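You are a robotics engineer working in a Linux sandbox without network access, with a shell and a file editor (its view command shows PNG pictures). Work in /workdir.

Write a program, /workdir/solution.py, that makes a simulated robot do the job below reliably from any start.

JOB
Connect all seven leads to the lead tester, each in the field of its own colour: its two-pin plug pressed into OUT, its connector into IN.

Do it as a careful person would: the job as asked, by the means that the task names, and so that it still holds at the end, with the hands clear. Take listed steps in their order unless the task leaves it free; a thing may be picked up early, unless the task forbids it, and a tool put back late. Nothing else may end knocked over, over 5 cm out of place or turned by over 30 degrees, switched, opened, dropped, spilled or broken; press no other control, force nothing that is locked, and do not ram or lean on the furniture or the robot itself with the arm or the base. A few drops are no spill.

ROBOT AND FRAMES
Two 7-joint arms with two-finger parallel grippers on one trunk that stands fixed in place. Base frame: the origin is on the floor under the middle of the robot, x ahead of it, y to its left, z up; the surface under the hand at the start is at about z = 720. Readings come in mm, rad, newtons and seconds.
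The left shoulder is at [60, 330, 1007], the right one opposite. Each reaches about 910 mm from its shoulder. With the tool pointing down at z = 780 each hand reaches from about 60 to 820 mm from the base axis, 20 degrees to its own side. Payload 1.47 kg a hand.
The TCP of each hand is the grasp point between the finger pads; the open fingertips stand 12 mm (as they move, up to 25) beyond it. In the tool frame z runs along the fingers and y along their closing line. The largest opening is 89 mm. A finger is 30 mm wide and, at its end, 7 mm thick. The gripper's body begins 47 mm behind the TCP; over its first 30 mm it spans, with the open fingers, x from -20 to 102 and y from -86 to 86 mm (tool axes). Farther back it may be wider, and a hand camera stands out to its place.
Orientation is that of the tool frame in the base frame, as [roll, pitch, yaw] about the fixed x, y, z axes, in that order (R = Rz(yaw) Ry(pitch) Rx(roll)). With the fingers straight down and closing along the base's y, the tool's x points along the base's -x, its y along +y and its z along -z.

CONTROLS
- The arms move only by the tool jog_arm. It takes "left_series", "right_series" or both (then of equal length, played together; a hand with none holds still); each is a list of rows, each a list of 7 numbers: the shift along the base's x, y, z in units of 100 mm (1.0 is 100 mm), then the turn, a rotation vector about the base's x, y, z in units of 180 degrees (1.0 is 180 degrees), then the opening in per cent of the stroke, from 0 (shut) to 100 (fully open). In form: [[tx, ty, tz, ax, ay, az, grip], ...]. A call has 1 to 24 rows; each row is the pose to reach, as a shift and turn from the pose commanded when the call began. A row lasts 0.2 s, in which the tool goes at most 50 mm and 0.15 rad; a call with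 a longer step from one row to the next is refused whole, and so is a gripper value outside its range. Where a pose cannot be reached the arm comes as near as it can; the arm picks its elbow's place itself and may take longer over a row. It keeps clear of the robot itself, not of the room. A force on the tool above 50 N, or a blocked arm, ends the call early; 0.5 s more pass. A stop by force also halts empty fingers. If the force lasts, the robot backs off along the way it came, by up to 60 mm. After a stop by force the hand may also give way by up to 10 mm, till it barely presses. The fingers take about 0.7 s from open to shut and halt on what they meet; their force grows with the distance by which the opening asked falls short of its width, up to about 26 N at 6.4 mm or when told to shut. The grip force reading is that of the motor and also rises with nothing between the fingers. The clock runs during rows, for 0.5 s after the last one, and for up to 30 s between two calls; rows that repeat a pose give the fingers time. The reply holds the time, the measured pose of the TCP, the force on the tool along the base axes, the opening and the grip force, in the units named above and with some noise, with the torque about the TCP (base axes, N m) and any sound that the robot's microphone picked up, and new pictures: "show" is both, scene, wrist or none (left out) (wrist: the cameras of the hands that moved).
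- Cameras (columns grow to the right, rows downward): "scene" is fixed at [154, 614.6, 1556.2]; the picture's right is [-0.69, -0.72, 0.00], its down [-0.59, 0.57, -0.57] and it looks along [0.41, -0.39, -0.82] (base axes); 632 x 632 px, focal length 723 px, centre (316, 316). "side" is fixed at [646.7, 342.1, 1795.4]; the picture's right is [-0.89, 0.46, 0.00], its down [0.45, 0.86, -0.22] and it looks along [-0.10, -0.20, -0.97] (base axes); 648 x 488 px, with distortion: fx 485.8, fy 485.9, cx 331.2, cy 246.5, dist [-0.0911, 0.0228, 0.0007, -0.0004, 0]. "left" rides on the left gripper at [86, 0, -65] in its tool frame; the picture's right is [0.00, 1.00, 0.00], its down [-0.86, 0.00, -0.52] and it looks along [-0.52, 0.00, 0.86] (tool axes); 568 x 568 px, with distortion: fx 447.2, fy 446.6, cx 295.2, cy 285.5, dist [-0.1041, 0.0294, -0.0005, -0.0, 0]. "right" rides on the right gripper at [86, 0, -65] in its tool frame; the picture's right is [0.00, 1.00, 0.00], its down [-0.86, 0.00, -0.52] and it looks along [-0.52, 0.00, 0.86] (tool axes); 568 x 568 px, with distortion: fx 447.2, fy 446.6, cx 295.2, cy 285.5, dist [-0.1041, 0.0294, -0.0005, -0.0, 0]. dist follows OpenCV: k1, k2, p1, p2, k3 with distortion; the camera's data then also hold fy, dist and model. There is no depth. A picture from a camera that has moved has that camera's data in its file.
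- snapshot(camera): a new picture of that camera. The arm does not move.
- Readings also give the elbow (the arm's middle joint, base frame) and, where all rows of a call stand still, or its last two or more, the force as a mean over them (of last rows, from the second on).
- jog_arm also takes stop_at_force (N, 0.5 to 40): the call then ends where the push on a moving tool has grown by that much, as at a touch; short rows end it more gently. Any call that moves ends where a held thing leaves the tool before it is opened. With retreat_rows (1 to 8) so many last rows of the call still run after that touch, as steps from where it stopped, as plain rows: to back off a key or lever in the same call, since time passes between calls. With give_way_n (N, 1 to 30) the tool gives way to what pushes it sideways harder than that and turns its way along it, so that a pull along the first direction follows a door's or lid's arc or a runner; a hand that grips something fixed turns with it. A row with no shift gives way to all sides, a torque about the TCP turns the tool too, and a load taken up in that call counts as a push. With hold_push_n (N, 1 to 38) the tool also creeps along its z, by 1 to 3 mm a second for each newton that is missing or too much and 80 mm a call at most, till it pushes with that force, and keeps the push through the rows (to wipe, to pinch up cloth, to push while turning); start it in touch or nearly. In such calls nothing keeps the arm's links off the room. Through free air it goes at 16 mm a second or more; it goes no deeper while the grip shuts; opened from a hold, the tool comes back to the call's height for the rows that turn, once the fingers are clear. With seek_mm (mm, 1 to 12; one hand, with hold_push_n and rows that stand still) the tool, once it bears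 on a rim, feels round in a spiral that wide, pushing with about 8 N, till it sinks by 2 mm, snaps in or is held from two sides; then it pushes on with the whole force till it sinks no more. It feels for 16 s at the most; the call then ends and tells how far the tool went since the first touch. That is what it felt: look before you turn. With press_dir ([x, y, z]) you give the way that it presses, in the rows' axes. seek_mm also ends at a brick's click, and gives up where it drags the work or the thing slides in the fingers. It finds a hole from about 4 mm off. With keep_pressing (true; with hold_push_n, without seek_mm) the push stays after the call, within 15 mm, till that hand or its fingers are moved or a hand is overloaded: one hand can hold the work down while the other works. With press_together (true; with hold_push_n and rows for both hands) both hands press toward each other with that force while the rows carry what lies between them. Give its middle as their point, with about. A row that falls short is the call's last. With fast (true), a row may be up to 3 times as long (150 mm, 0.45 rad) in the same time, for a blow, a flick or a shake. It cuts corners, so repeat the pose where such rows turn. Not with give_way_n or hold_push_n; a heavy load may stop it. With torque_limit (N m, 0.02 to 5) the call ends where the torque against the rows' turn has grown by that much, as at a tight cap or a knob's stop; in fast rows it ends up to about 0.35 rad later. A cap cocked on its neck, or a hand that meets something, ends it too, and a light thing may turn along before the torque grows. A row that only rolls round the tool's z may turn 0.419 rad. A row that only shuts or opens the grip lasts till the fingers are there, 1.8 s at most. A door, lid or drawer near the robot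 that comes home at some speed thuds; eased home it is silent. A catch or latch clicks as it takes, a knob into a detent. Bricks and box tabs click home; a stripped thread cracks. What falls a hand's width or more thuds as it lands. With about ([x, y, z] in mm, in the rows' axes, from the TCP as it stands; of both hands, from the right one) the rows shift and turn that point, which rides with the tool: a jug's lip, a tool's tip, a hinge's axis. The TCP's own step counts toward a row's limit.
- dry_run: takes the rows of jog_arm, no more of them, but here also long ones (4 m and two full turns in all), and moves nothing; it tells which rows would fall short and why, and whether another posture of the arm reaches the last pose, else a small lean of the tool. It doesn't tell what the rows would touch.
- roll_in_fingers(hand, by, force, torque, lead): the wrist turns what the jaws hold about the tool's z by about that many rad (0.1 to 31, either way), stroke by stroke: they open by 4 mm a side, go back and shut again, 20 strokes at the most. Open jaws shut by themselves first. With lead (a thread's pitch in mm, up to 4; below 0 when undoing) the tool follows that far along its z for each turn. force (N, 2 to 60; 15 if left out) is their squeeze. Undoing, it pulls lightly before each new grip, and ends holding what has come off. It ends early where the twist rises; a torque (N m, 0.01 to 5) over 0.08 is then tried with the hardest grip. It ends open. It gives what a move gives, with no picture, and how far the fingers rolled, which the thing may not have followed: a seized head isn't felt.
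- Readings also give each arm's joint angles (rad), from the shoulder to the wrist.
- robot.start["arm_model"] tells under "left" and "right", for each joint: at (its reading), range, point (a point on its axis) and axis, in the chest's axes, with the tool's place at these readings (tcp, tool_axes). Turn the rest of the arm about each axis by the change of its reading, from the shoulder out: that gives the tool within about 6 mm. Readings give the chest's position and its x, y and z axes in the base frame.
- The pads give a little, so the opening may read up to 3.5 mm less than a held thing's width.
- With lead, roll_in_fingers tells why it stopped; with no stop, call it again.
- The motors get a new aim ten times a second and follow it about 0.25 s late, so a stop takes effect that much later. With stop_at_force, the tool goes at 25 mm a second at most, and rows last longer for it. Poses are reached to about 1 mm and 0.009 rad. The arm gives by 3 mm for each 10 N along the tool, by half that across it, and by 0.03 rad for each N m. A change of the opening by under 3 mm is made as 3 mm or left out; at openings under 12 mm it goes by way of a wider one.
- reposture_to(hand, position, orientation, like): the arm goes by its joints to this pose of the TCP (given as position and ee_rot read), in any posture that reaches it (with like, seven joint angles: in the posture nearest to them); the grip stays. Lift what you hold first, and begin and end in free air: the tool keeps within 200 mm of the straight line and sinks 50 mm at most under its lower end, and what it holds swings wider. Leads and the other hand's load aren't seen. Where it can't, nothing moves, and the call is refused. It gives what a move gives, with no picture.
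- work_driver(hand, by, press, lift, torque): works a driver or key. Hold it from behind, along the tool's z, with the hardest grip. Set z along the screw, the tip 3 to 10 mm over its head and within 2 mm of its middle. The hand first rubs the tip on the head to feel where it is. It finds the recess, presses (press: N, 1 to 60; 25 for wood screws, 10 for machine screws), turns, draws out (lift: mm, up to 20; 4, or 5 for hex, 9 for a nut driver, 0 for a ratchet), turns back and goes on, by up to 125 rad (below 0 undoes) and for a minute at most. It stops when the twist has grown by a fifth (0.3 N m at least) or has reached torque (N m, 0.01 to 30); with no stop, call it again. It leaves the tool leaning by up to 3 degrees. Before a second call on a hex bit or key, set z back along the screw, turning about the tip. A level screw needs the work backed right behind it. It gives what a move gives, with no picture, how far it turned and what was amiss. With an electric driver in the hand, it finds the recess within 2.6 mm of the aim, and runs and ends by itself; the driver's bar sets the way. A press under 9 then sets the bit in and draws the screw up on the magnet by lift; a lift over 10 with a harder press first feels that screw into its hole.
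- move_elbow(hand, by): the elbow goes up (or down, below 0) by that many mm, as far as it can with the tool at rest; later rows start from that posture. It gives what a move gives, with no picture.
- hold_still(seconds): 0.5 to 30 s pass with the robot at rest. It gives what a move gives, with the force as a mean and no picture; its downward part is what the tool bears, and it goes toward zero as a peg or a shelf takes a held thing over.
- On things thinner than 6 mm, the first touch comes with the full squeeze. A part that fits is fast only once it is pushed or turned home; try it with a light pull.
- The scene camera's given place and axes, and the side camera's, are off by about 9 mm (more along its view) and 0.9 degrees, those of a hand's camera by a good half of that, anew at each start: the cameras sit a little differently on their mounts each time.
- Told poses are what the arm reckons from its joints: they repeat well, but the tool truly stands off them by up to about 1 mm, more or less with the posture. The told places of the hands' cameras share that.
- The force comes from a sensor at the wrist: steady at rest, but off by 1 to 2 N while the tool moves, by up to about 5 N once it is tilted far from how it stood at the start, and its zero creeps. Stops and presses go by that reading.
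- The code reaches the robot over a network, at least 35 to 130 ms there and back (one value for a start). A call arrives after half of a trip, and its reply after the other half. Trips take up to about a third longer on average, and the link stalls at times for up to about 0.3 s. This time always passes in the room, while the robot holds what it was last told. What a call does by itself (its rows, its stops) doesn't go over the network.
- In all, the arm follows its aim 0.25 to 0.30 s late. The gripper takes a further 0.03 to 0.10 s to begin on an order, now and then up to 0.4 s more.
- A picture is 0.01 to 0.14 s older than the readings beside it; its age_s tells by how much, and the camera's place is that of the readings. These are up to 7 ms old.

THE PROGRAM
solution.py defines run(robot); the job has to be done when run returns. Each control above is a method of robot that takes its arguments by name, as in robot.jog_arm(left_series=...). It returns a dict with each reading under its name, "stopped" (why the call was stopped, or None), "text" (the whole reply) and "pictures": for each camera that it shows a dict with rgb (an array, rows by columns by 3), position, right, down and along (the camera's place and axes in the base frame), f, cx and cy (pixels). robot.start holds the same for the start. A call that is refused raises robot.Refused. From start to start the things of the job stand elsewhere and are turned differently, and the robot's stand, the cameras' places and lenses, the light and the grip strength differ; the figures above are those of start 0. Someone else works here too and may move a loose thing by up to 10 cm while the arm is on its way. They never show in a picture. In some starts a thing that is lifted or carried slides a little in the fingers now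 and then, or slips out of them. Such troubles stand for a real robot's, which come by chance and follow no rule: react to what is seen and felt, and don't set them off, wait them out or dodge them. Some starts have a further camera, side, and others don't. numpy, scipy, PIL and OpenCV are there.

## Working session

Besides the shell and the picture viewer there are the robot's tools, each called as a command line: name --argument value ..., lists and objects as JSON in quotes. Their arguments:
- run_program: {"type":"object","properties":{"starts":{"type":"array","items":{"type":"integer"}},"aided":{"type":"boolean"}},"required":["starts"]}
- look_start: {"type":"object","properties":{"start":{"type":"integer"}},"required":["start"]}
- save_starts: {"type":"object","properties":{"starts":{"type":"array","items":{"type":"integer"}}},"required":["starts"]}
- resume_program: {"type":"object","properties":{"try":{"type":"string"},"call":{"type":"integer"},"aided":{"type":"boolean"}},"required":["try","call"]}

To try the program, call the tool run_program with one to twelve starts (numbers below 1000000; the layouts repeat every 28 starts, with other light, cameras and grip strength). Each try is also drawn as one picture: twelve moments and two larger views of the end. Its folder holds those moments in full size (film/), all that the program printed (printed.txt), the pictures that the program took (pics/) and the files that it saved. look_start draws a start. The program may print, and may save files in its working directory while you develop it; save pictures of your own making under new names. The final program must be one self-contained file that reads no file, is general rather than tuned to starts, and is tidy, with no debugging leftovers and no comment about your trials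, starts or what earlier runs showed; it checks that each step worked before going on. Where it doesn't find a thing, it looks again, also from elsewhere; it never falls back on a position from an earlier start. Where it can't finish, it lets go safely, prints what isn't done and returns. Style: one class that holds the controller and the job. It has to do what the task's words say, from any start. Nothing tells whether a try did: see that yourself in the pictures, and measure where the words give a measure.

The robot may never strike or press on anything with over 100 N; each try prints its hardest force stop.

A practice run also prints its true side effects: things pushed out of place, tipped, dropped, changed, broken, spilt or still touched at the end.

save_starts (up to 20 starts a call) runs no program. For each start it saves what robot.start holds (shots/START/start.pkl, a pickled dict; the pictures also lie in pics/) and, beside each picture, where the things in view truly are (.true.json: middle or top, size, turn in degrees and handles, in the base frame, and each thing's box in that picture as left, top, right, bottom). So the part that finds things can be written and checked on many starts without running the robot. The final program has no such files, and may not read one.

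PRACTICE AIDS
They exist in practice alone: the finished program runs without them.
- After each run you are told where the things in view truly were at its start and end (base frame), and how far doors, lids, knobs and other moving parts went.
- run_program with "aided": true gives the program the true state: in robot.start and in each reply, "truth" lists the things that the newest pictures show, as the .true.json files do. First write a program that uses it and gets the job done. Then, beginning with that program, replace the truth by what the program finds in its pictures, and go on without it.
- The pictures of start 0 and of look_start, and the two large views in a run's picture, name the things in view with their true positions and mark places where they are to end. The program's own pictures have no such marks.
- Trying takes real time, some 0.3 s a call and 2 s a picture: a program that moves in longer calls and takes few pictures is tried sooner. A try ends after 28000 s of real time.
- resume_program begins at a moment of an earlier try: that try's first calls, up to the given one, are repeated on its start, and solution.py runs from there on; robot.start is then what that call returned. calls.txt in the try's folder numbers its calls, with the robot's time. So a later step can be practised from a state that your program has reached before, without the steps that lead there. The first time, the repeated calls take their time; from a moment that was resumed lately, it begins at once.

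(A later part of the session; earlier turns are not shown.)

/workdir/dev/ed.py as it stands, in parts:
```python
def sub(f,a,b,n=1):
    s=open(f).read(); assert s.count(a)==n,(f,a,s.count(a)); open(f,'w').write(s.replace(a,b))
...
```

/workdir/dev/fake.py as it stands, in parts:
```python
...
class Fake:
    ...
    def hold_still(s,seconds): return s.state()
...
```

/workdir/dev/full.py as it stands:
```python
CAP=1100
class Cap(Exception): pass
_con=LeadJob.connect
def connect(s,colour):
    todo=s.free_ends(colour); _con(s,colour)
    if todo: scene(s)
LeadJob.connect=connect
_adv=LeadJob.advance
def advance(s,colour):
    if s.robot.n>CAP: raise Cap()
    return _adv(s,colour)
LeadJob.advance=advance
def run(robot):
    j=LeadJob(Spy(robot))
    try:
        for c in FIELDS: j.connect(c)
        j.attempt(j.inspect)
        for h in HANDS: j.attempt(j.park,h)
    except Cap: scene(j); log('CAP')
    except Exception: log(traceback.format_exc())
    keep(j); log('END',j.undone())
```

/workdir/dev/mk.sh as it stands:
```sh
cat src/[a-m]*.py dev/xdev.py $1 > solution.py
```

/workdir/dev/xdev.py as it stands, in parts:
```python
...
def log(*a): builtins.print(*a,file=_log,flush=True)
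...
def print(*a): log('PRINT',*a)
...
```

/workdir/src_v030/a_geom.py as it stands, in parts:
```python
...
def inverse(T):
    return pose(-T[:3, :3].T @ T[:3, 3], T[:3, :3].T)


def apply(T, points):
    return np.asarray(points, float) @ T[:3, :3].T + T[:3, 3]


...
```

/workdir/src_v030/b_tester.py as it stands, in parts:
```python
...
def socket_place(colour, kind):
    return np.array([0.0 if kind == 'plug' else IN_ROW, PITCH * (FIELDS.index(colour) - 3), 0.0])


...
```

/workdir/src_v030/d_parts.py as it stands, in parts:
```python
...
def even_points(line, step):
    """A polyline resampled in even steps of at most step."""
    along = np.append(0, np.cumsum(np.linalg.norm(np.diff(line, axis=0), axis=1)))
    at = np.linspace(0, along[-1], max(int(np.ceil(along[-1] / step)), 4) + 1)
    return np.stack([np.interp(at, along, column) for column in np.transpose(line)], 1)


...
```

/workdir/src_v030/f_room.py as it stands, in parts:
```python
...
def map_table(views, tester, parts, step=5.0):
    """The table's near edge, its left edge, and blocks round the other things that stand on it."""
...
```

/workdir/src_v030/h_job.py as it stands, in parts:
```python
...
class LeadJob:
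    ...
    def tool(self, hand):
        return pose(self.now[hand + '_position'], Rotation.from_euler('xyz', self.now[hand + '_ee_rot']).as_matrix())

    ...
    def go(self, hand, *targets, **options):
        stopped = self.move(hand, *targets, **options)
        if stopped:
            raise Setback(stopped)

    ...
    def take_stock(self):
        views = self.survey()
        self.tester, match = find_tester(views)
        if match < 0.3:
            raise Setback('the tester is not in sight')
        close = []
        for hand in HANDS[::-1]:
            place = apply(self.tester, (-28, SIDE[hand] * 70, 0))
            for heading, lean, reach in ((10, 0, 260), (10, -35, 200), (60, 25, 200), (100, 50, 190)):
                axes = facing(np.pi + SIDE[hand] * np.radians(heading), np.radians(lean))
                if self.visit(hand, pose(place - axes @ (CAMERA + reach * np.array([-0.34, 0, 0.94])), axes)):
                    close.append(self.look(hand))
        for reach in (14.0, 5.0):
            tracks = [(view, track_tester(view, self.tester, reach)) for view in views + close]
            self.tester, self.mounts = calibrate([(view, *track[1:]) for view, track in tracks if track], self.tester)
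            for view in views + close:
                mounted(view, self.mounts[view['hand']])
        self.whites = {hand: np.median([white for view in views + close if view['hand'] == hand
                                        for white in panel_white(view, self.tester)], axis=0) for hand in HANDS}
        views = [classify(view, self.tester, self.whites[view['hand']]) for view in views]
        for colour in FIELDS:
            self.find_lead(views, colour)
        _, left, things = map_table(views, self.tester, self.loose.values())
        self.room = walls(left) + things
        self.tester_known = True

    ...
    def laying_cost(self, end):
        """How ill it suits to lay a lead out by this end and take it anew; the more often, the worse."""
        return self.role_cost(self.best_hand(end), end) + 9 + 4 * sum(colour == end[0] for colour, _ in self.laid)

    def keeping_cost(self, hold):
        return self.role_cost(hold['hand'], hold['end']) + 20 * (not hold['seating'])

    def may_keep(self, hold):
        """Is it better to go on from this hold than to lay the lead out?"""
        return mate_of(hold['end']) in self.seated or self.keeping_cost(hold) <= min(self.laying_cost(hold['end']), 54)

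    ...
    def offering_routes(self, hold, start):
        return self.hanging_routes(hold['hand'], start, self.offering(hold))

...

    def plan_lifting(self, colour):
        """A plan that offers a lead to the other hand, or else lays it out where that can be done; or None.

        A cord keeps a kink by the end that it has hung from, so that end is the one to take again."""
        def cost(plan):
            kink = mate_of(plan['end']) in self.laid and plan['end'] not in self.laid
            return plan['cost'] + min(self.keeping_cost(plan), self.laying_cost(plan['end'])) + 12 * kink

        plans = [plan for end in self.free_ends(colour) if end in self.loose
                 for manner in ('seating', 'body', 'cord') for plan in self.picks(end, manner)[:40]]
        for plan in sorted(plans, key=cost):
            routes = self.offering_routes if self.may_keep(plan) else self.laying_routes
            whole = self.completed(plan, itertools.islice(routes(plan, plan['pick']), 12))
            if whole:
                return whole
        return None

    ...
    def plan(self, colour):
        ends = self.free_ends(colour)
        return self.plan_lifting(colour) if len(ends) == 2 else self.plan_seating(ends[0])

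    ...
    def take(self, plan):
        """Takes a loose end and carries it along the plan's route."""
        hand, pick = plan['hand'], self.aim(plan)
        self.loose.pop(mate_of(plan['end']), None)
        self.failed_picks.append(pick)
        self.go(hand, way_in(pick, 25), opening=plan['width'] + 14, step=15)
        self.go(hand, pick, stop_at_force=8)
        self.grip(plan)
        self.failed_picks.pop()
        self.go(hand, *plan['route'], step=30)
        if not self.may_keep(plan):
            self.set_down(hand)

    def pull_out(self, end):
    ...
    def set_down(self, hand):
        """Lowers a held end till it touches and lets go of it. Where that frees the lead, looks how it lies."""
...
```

View /workdir/view/a.png

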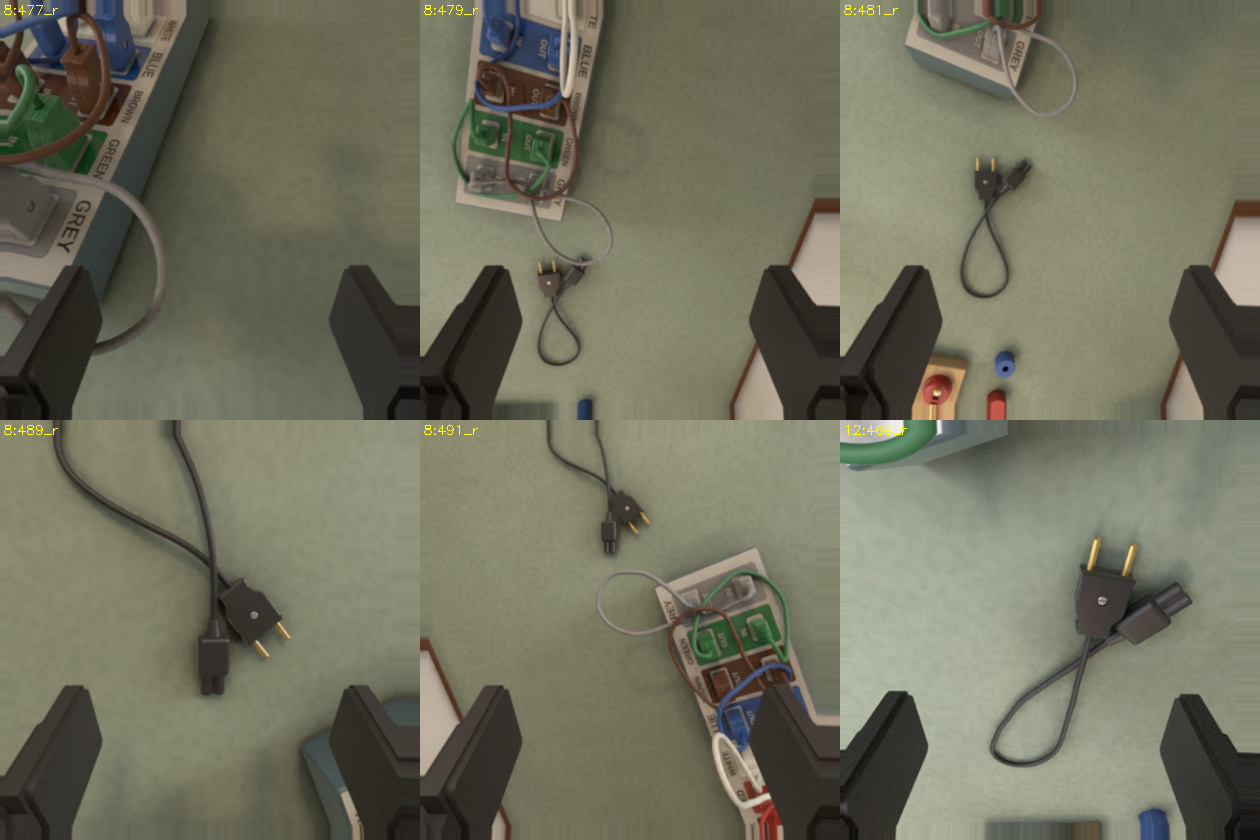

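```bash
cd /workdir; cat > /tmp/a.py <<'E'
import re,glob
xs=[]
for d in sorted(glob.glob('/workdir/runs/030_start*')+glob.glob('/workdir/runs/028_start*')):
    seen=set()
    for l in open(d+'/log.txt'):
        if ' look ' in l:
            for k,c in re.findall(r'(plug|connector):\[(.*?)\]',l):
                x,y,z=map(float,c.split(','))
                if z<745 and x<335 and not any(abs(x-a)+abs(y-b)<12 for a,b in seen): seen.add((x,y)); xs.append((x,y,z,k[0],d[-11:],re.search(r'#\d+',l)[0]))
for x in sorted(xs)[:25]: print(*x)
print(len(xs))
E
python /tmp/a.py; cat src/f_room.py; sed -n 1,188p src/c_arm.py
```

```text
261.0 249.0 727.0 c 030_start13 #225
262.0 222.0 727.0 p /030_start8 #512
270.0 50.0 727.0 c 030_start14 #233
288.0 322.0 728.0 c 030_start18 #223
318.0 313.0 727.0 c 030_start16 #441
5


# ---------------------------------------------------------------- the room
# An obstacle is a block: (pose of its middle, half sizes).

def block(frame, x0, x1, y0, y1, z0, z1):
    low, high = np.array([(x0, y0, z0), (x1, y1, z1)], float)
    return frame @ pose((low + high) / 2), (high - low) / 2


def packed(blocks):
    return np.array([inverse(frame)[:3] for frame, _ in blocks]), np.array([half for _, half in blocks])


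def clearance(balls, obstacles, axis=None):
    """The least distance between balls and packed blocks (with axis 1: each block); below 0 where they cut."""
    frames, halves = obstacles
    beyond = np.abs(frames[:, :, :3] @ balls[:, :3].T + frames[:, :, 3:]) - halves[..., None]
    return (np.sqrt((np.maximum(beyond, 0) ** 2).sum(1)) + np.minimum(beyond.max(1), 0) - balls[:, 3]).min(axis)


def eased(blocks, balls):
    """Packed blocks; those that some balls cut already are shrunk, so that the balls can get away from them."""
    frames, halves = packed(blocks)
    return frames, halves + 1.5 * np.minimum(clearance(balls, (frames, halves), 1) - 2, 0)[:, None]


def walls(left):
    """The table, the wall on its left, the shelf over its far side and the robot's mast."""
    return [block(np.eye(4), *sides) for sides in (
        (-200, 1500, -1500, 1500, 0, TABLE), (-500, 1500, left, 1500, 0, 2500),
        (700, 1500, -1500, 1500, 1340, 2500), (-200, -20, -70, 70, 0, 1800))]


def map_table(views, tester, parts, step=5.0):
    """The table's near edge, its left edge, and blocks round the other things that stand on it."""
    plane = grid(100, 1150, -800, 900, step) + Z * TABLE
    bare, seen = np.zeros((2,) + plane.shape[:2], bool)
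    for view in views:
        pixels = project(view['pose'], plane)
        shown = open_sight(view, pixels) & (sample(view['depth'], pixels) > 9000)
        bare |= shown & (sample(view['bare'].astype(np.uint8), pixels) > 0)
        seen |= shown
    _, pieces, stats, _ = cv2.connectedComponentsWithStats(cv2.erode(bare.astype(np.uint8), np.ones((3, 3))), connectivity=4)
    x, y = plane[pieces == 1 + np.argmax(stats[1:, 4])][:, :2].T
    near, far, left = np.percentile(x, 0.2), np.percentile(x, 99.8), np.percentile(y[x > 350], 99.7)
    rest = seen & ~bare & (plane[..., 0] > near + 20) & (plane[..., 0] < far - 20) & (plane[..., 1] < left - 20)
    local = apply(inverse(tester), plane)
    rest &= (np.abs(local[..., 0] + 24) > 90) | (np.abs(local[..., 1]) > TESTER_END + 30)
    for part in parts:
        rest &= np.linalg.norm(plane - part[:3, 3], axis=-1) > 45
    rest = cv2.morphologyEx(rest.astype(np.uint8), cv2.MORPH_OPEN, np.ones((4, 4)))
    things = []
    for outline in cv2.findContours(rest, cv2.RETR_EXTERNAL, cv2.CHAIN_APPROX_SIMPLE)[0]:
        points = plane[outline[:, 0, 1], outline[:, 0, 0], :2].astype(np.float32)
        middle, sides, degrees = cv2.minAreaRect(points)
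        a, b = np.array(sides) / 2 + 8
        things.append(block(flat_pose(*middle, TABLE, np.radians(degrees)), -a, a, -b, b, 0, min(20 + 1.4 * min(a, b), 220)))
    return near, left, things

# ---------------------------------------------------------------- the arms
# The same joint angles give mirrored postures of the two arms.

PARKED = np.array([-0.55, -1.05, 0.0, 2.35, 0.0, 1.8, -2.0])
SWIVELS = [np.array([0.4 + 0.8 * k, 0.3, -k, 1.7, 0.3 * k, 1.2, -2.0]) for k in (0.0, 0.6, -0.6, 1.2, -1.2)]
LEANING = [np.array([0.4 + 0.8 * k, 0.45, -k, 2.2, -k, -0.3, -2.4]) for k in (0.6, 1.0, 0.2, -0.6)]
TRAVEL_HEIGHT = TABLE + 280
GENTLE = (16.0, 0.09)


def arm_chain(start, hand):
    """The arm's joints and tool in the base frame, at the joint readings 'at'."""
    model = start['arm_model'][hand]
    chest = pose(start['chest position'], np.array(start['chest axes'], float).T)
    axes = np.array([unit(chest[:3, :3] @ a) for a in np.array(model['axis'], float)])
    cross = np.array([np.cross(np.eye(3), a) for a in axes])
    return {'at': np.array(model['at']), 'range': np.array(model['range']), 'axes': axes,
            'cross': cross, 'square': cross @ cross, 'points': apply(chest, model['point']),
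            'tool': chest @ pose(model['tcp'], np.array(model['tool_axes'], float).T)}


def arm_at(chain, joints):
    """Tool pose, and a point on and the direction of each joint's axis."""
    change = (joints - chain['at'])[:, None, None]
    turns = np.eye(3) + np.sin(change) * chain['cross'] + (1 - np.cos(change)) * chain['square']
    R, t, points, axes = np.eye(3), np.zeros(3), [], []
    for point, axis, own in zip(chain['points'], chain['axes'], turns):
        points.append(R @ point + t)
        axes.append(R @ axis)
        R = R @ own
        t = points[-1] - R @ point
    return pose(t, R) @ chain['tool'], np.array(points), np.array(axes)


def follow(chain, joints, goal):
    """Joints after the arm has followed its aim to a nearby pose, the tool's pose, and the joints' places and axes."""
    low, high = chain['range'].T
    at, points, axes = arm_at(chain, joints)
    for _ in range(3):
        error = np.append((goal[:3, 3] - at[:3, 3]) / 1000, cv2.Rodrigues(goal[:3, :3] @ at[:3, :3].T)[0])
        if error @ error < 1e-7:
            break
        lever = (at[:3, 3] - points) / 1000
        jacobian = np.hstack([axes[:, [1, 2, 0]] * lever[:, [2, 0, 1]] - axes[:, [2, 0, 1]] * lever[:, [1, 2, 0]], axes]).T
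        for _ in range(2):
            change = jacobian.T @ np.linalg.solve(jacobian @ jacobian.T + 2e-4 * np.eye(6), error)
            beyond = (joints + change < low) | (joints + change > high)
            if not beyond.any():
                break
            jacobian = jacobian * ~beyond
        joints = np.clip(joints + change, low, high)
        at, points, axes = arm_at(chain, joints)
    return joints, at, (points, axes)


def step_count(start, target, step, swing):
    return int(np.ceil(max(*np.divide(distance(start, target), (step, swing)), 0.5)))


def between(start, target, share):
    return pose(start[:3, 3] + (target - start)[:3, 3] * share, turn(turn_vector(target @ inverse(start)) * share) @ start[:3, :3])


def steps(start, targets, step=45.0, swing=0.14):
    """Poses along straight lines from the start through the targets, at most step mm and swing rad apart."""
    return [at[0] for at in joint_steps([start], [[target] for target in targets], step, swing)]


def joint_steps(starts, stages, step=45.0, swing=0.14):
    """The same for tools that move together; each stage has a target for each of them."""
    path = []
    for targets in stages:
        count = max(step_count(*ends, step, swing) for ends in zip(starts, targets))
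        path += [[between(*ends, k / count) for ends in zip(starts, targets)] for k in range(1, count + 1)]
        starts = targets
    return path


def link_balls(points, axes):
    """Balls (x, y, z, radius) that hold the arm's links, from the places and axes of its joints."""
    wrist = points[4]
    forearm, knuckle = wrist + axes[4] * ((points[3] - wrist) @ axes[4]), points[6] + axes[6] * ((wrist - points[6]) @ axes[6])
    places = [np.linspace(points[0], points[2], 5), np.linspace(forearm, wrist, 7), np.linspace(knuckle, points[6], 3)]
    places += [middle + np.outer((-1, 1), axis) * 50 for middle, axis in
               ((points[2], axes[3]), (points[3], axes[3]), (forearm, axes[3]), (wrist, axes[5] * 0.8))]
    return np.c_[np.vstack(places), [65] * 5 + [55] * 7 + [50] * 3 + [58] * 6 + [52] * 2]


def arm_balls(chain, joints, gap):
    tool, *links = arm_at(chain, joints)
    return np.vstack([hand_at(tool, gap), link_balls(*links)])


def arm_blocks(chain, joints, gap):
    """Blocks round an arm and its hand."""
    tool, points, axes = arm_at(chain, joints)
    half = 58 + 0.4 * gap
    return [block(tool, -20, 20, -gap / 2 - 25, gap / 2 + 25, -47, 27), block(tool, -55, 112, -half, half, -190, -40),
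            *(block(pose(ball[:3]), *np.tile((-0.9 * ball[3], 0.9 * ball[3]), 3)) for ball in link_balls(points, axes))]


def posture_near(chain, joints, goal):
    """Joints that put the tool at a pose, found from a starting posture; None where that fails."""
    endless = dict(chain, range=chain['range'] * np.array([1, 1, 1, 1, 1, 1, 9])[:, None])
    at = arm_at(chain, joints)[0]
    for aim in steps(at, [goal], 150, 0.4) + [goal]:
        joints, at, _ = follow(endless, joints, aim)
    joints = np.append(joints[:6], (joints[6] + np.pi) % (2 * np.pi) - np.pi)
    return joints if has_arrived(chain, joints, at, goal) else None


def gliding(chain, joints, target, gap, obstacles):
    """Small steps of the joints to a posture, with the tool on or near a straight line; None where the arm would touch."""
    start, goal = arm_at(chain, joints)[0], arm_at(chain, target)[0]
    count = int(max(np.abs(target - joints).max() / 0.35, distance(start, goal)[0] / 60)) + 1
    for straight in (True, False):
        postures = [joints]
        for done in range(count):
            aim, posture = between(start, goal, (done + 1) / count), postures[-1] + (target - postures[-1]) / (count - done)
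            posture = follow(chain, posture, aim)[0] if straight else posture
            if (not is_near(arm_at(chain, posture)[0], aim, 20 + gap, 0.6) or np.abs(posture - postures[-1]).max() > 0.6
                    or clearance(arm_balls(chain, posture, gap), obstacles) < 0):
                break
            postures.append(posture)
        else:
            return postures[1:]
    return None


def has_arrived(chain, joints, at, goal):
    """Is the tool at its goal, with some travel left in every joint and a bend in the elbow?"""
    low, high = chain['range'].T
    return (np.abs(at - goal)[:3].max() < 1.5 and np.abs(at - goal)[:3, :3].max() < 0.01
            and (joints > low + 0.05).all() and (joints < high - 0.05).all() and joints[3] > 0.65)


def rehearse(chain, joints, legs):
    """The joints after some legs, each (targets, opening, obstacles); None where the arm can't follow or would touch."""
    at = arm_at(chain, joints)[0]
    for targets, gap, obstacles in legs:
        for goal in steps(at, targets):
            before, most = joints, 0.1 + np.dot(distance(at, goal), (1 / 120, 2.5))
            joints, at, links = follow(chain, joints, goal)
            if (not has_arrived(chain, joints, at, goal) or np.abs(joints - before).max() > min(most, 0.5)
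                    or clearance(np.vstack([hand_at(goal, gap), link_balls(*links)]), obstacles) < 0):
                return None
    return joints


def passage(chain, joints, seed, legs):
    """The postures through which the arm glides to the first pose of some legs, and its joints after the legs; or None.

    It arrives in a posture like the seed. With no seed it takes no postures, and just follows the tool there."""
    targets, gap, obstacles = legs[0]
    start = joints if seed is None else posture_near(chain, seed, targets[0])
    last = None if start is None else rehearse(chain, start, legs)
    postures = [] if last is None or seed is None else gliding(chain, joints, start, gap, obstacles)
    return None if last is None or postures is None else (postures, last)


def rehearse_together(chains, joints, stages, obstacles):
    """Rehearses stages for both arms at once, each with an end in its hand; they have to keep clear of each other."""
    joints = list(joints)

    def others(k):
        return obstacles + arm_blocks(chains[1 - k], joints[1 - k], 28)

    halves = [eased(others(k), arm_balls(chains[k], joints[k], 28))[1] for k in (0, 1)]
    for goals in joint_steps([arm_at(*arm)[0] for arm in zip(chains, joints)], stages, *GENTLE):
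        for k in (0, 1):
            joints[k] = rehearse(chains[k], joints[k], [([goals[k]], 28, (packed(others(k))[0], halves[k]))])
            if joints[k] is None:
                return None
    return joints


def raised(chain, tool, gap):
    """The pose over a tool pose from which the hand can travel above everything on the table."""
    return in_reach(chain, shifted(tool, Z * max(TRAVEL_HEIGHT - lowest(hand_at(tool, gap)), 0)))


def stretch(chain, tool):
    """The distance from the shoulder to the wrist that a tool pose needs."""
    x, y, z = apply(inverse(tool), chain['points'][0])
    return np.hypot(np.hypot(x, y) - 76, z + 247)
```

```bash
cd /workdir; cat > /tmp/a.py <<'E'
import re,glob
# for each laying: hand place at touch, far end, tester x
for d in sorted(glob.glob('/workdir/runs/030_start*')+glob.glob('/workdir/runs/028_start*')):
    L=open(d+'/log.txt').read().split('\n')
    for i,l in enumerate(L):
        if l.startswith('>aim') and '~' in l:
            seg=L[i:i+60]
            j=next((k for k,x in enumerate(seg) if x.startswith('>look_closely')),None)
            if j is None or any('SETBACK' in x for x in seg[:j]): continue
            k=next((x for x in seg[j:] if ' look ' in x),'')
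            ends=re.findall(r'(plug|connector):\[(.*?)\]',k)
            if len(ends)<2: continue
            held=l.split()[2][0]
            far=[c for n,c in ends if n[0]!=held][0]; own=[c for n,c in ends if n[0]==held][0]
            ps=[re.search(r'p=\[(.*?)\]',x)[1] for x in seg[:j] if ' jog ' in x]
            r=lambda s:'('+','.join(str(round(float(v))) for v in s.split(','))+')'
            print(d[-11:].strip('/'),re.search(r'#\d+',k)[0],l.split()[1][5],held,'own',r(own),'far',r(far),'path',*[r(p) for p in ps[-8:-5]], 'back' if re.search(r'grip \[.*?\] x=\[ *-',l) else '')
E
python /tmp/a.py
```

```text
030_start10 #195 l p own (407,13,727) far (339,280,727) path (483,97,1160) (402,111,989) (413,21,771) back
030_start10 #403 l p own (414,17,728) far (411,321,727) path (747,285,745) (443,257,1160) (412,20,769) 
030_start11 #405 l c own (366,82,732) far (406,-209,742) path (378,119,747) (376,-87,1161) (370,80,769) 
030_start11 #440 l c own (360,63,730) far (433,-91,729) path (365,70,750) (375,-117,1160) (370,80,770) 
030_start12 #406 l p own (438,25,728) far (416,270,727) path (731,342,746) (468,297,1159) (427,20,768) 
030_start12 #496 r p own (428,21,727) far (360,262,727) path (486,-208,1160) (335,163,1140) (427,20,777) back
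030_start13 #225 l p own (374,10,728) far (261,249,727) path (504,158,1160) (349,191,1074) (374,20,768) 
030_start14 #233 l p own (382,16,728) far (270,50,727) path (510,186,1160) (357,191,1075) (382,20,768) 
030_start14 #459 l p own (386,14,728) far (419,236,727) path (798,297,748) (474,264,1158) (382,20,772) 
030_start15 #185 l p own (413,7,729) far (378,17,727) path (514,160,1159) (416,112,991) (406,21,775) 
030_start16 #441 l p own (400,23,727) far (318,313,727) path (508,255,1160) (388,66,884) (398,21,774) back
030_start17 #282 l c own (431,36,730) far (401,-191,727) path (448,142,1160) (418,-19,906) (430,19,770) 
030_start18 #223 l p own (374,18,728) far (288,322,728) path (468,196,1159) (376,54,850) (379,21,768) 
030_start18 #441 l p own (381,18,727) far (430,237,727) path (780,293,750) (481,277,1159) (380,20,771) back
030_start19 #433 l p own (717,339,727) far (774,324,727) path 
030_start19 #451 l p own (413,17,734) far (391,43,727) path (718,342,746) (459,339,1160) (411,19,768) 
030_start8 #186 l p own (377,-107,728) far (345,174,727) path (529,142,1160) (384,130,1140) (381,-100,767) 
030_start8 #512 r c own (381,22,727) far (262,222,727) path (452,-252,1159) (338,116,1161) (382,20,776) back
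030_start9 #203 l p own (427,12,728) far (358,297,731) path (523,149,1159) (400,210,1096) (428,20,768) 
```

```bash
cd /workdir; cat dev/ed.py; cat > /tmp/e.py <<'E'
exec(open('/workdir/dev/ed.py').read())
sub(J,"""        self.go(hand, *plan['route'], step=30)
        if not self.may_keep(plan):
            self.set_down(hand)
""","""        if self.may_keep(plan):
            self.go(hand, *plan['route'], step=30)
        else:
            self.lay_out(hand, plan['route'])

    def lay_out(self, hand, route):
        \"\"\"Lays a lead down along a route, once it has stopped swinging and so cannot land beyond the table's edge.\"\"\"
        self.go(hand, *route[:-2], step=30)
        self.now = self.robot.hold_still(seconds=15)
        self.go(hand, *route[-2:], step=22)
        self.set_down(hand)
""")
sub(J,"""            return plan['cost'] + min(self.keeping_cost(plan), self.laying_cost(plan['end'])) + 12 * kink
""","""            return plan['cost'] + min(self.keeping_cost(plan), self.laying_cost(plan['end'])) + 12 * kink + 16 * self.snags(plan)
""")
sub(J,"""    def plan_lifting(self, colour):
""","""    def snags(self, plan):
        \"\"\"Is the arm too short to bring the lead round the seated ones, in whose loops it may catch?\"\"\"
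        places = even_points(np.array([tool[:3, 3] for tool in self.offering_routes(plan, plan['pick'])[0]]), 20)
        x, y, _ = apply(inverse(self.tester), places).T
        return any(((np.abs(x) < 50) & (np.abs(y - socket_place(*end)[1]) < 70)).any() for end in self.seated)

    def plan_lifting(self, colour):
""")
sub(J,"_, left, things = map_table(","left, things = map_table(")
sub(R,"""The table's near edge, its left edge, and blocks""","""The table's left edge, and blocks""")
sub(R,"return near, left, things","return left, things")
E
python /tmp/e.py; cat dev/d28.py | head -60
```

```text
def sub(f,a,b,n=1):
    s=open(f).read(); assert s.count(a)==n,(f,a,s.count(a)); open(f,'w').write(s.replace(a,b))
J='/workdir/src/h_job.py'; C='/workdir/src/c_arm.py'; G='/workdir/src/g_grips.py'; S='/workdir/src/e_see.py'; R='/workdir/src/f_room.py'; T='/workdir/src/b_tester.py'
def cut(f,a,b,new):
    s=open(f).read(); i=s.index(a); k=s.index(b,i); open(f,'w').write(s[:i]+new+s[k:])
# dry run over layouts: d28.py [layouts...]   env C=colours, V=n
exec(open('/workdir/dev/fake.py').read().split("if __name__")[0])
LAY=pickle.load(open('/workdir/dev/layouts.pkl','rb')); TES=pickle.load(open('/workdir/dev/testers.pkl','rb'))
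def lay(n):
    j=Dry(Fake(pickle.load(open(f'/workdir/shots/{n}/start.pkl','rb')))); j.tester=TES[n]; j.tester_known=True; j.loose=dict(LAY[n])
    j.room=walls(max(575,max(p[1,3] for p in j.loose.values())+150)); j.offset=0; return j
def one(n):
    global JOB
    JOB=j=lay(n); out=[]
    for i,c in enumerate(FIELDS):
        j.offset=(0,0.7,-0.7,0.3)[(i+n)%4]; j.txt=c[:3]; t=time.time()
        if (c,'plug') not in j.loose: j.txt=''
        elif c in os.environ.get('C',c):
            for _ in range(9):
                if not j.free_ends(c) or not j.attempt(j.advance,c): break
            if j.free_ends(c): j.txt+=' FAILED'
        else: j.txt=''
        if j.free_ends(c): j.seated|={(c,k) for k in PIECES}; j.held={}; j.robot.q={h:PARKED.copy() for h in HANDS}; j.openings={h:OPEN for h in HANDS}; j.robot.gap=dict(j.openings); j.now=j.robot.state(); [j.loose.pop((c,k),0) for k in PIECES]
        if j.robot.trouble: j.txt+=f' TROUBLE {j.robot.trouble[0]}'; j.robot.trouble=[]
        import re
        x=re.sub(r' p\b| lay\[.*?\]-?\d+','',j.txt) if not os.environ.get('F') else j.txt
        if x and (os.environ.get('F') or not re.fullmatch(r'... (Lp Rc|Rc Lp)',x)): out.append(x.replace('the hands ','')+(f' {time.time()-t:.0f}s' if time.time()-t>6 else ''))
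    return f'{n}: '+' | '.join(out)
if __name__=='__main__':
    from multiprocessing import Pool
    for r in Pool(2).imap(one,list(map(int,sys.argv[1:])) or range(28)): print(r,flush=True)
```

```bash
cd /workdir; grep -n "hold_still" dev/fake.py | head -3; time C=brown F=1 python dev/d28.py 2>&1 | cut -c1-110
```

```text
32:    def hold_still(s,seconds): return s.state()
0: bro Lp~ lay[419  17]-82 Lp p Rc gl2 gr2
1: bro Lp gl2 gr3 Rc gl3
2: bro Lp~ lay[369  17]-92 Lp Rc gl2 gr4
3: bro Lp~ lay[430  17]-90 Lp gl2 Rc gl2 gr3
4: bro Rp~ lay[ 431 -116]-86 Lp p Rc gl2 gr2
5: bro Lp~ lay[402  21]-106 gl4 Lp Rc
6: bro Lp~ lay[409  17]-94 Lp Rc
7: bro Lp~ lay[427  17]-86 Lp gl2 gr7 Rc gr8 gl2
8: bro Lp~ lay[ 386 -103]-90 Lp p Rc gl2 gr2
9: bro Lp~ lay[420  17]-82 Lp gr4 Rc gl2 gr3
10: bro Lp~ lay[412  21]-84 Lp gl2 Rc gl2
11: bro Lp~ lay[371  17]-82 Lp gr3 Rc gr2
12: bro Lp gl2 p Rc gl2 gr2 gr6
13: bro Lp~ lay[371  17]-78 Lp gl2 gr3 Rc gl3 gr2
14: bro Lp~ lay[388  17]-82 Lp gr3 Rc gl2
15: bro Lp~ lay[405   5]-96 Lp gl2 Rc gl2 gr2
16: bro Lp~ lay[403  17]-74 Lp gl2 p Rc gl3 gr2 gr6
17: bro Lp~ lay[ 430 -103]-86 Lp gl2 gr3 Rc gl2 gr2
18: bro Lp~ lay[386  17]-84 Lp Rc gr5
19: bro Lp~ lay[417  77]-94 Lp gl2 gr4 Rc gl3 gr2
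20: bro Lp~ lay[ 372 -103]-100 Lp p Rc gl2 gr2
21: bro Lp~ lay[425   0]-104 Lp Rc gr2
22: bro Lp Rc gr2 gl5
23: bro Rp~ lay[342   1]-118 Lp gl3 gr3 gr5 Rc~ gl3 [cannot bring it to its field] FAILED TROUBLE (11, 'right'
24: bro Lp~ lay[385   5]-106 Lp gl2 p gr3 Rc gl3 gr2
25: bro Lp~ lay[430 -43]-96 Lp gl2 Rc gl2
26: bro Lp~ lay[416  21]-90 Lp Rc gr5
27: bro Lc~ lay[430  77]88 Rc p gr2 Lp gl2
real	0m38.077s
user	1m11.547s
sys	0m0.313s
```

```bash
cd /workdir; sed -i 's/^CAP=1100/CAP=1300/' dev/full.py; sh dev/mk.sh dev/full.py; python -c "import solution" && rm -f log.txt
```

```text
(no output)
```

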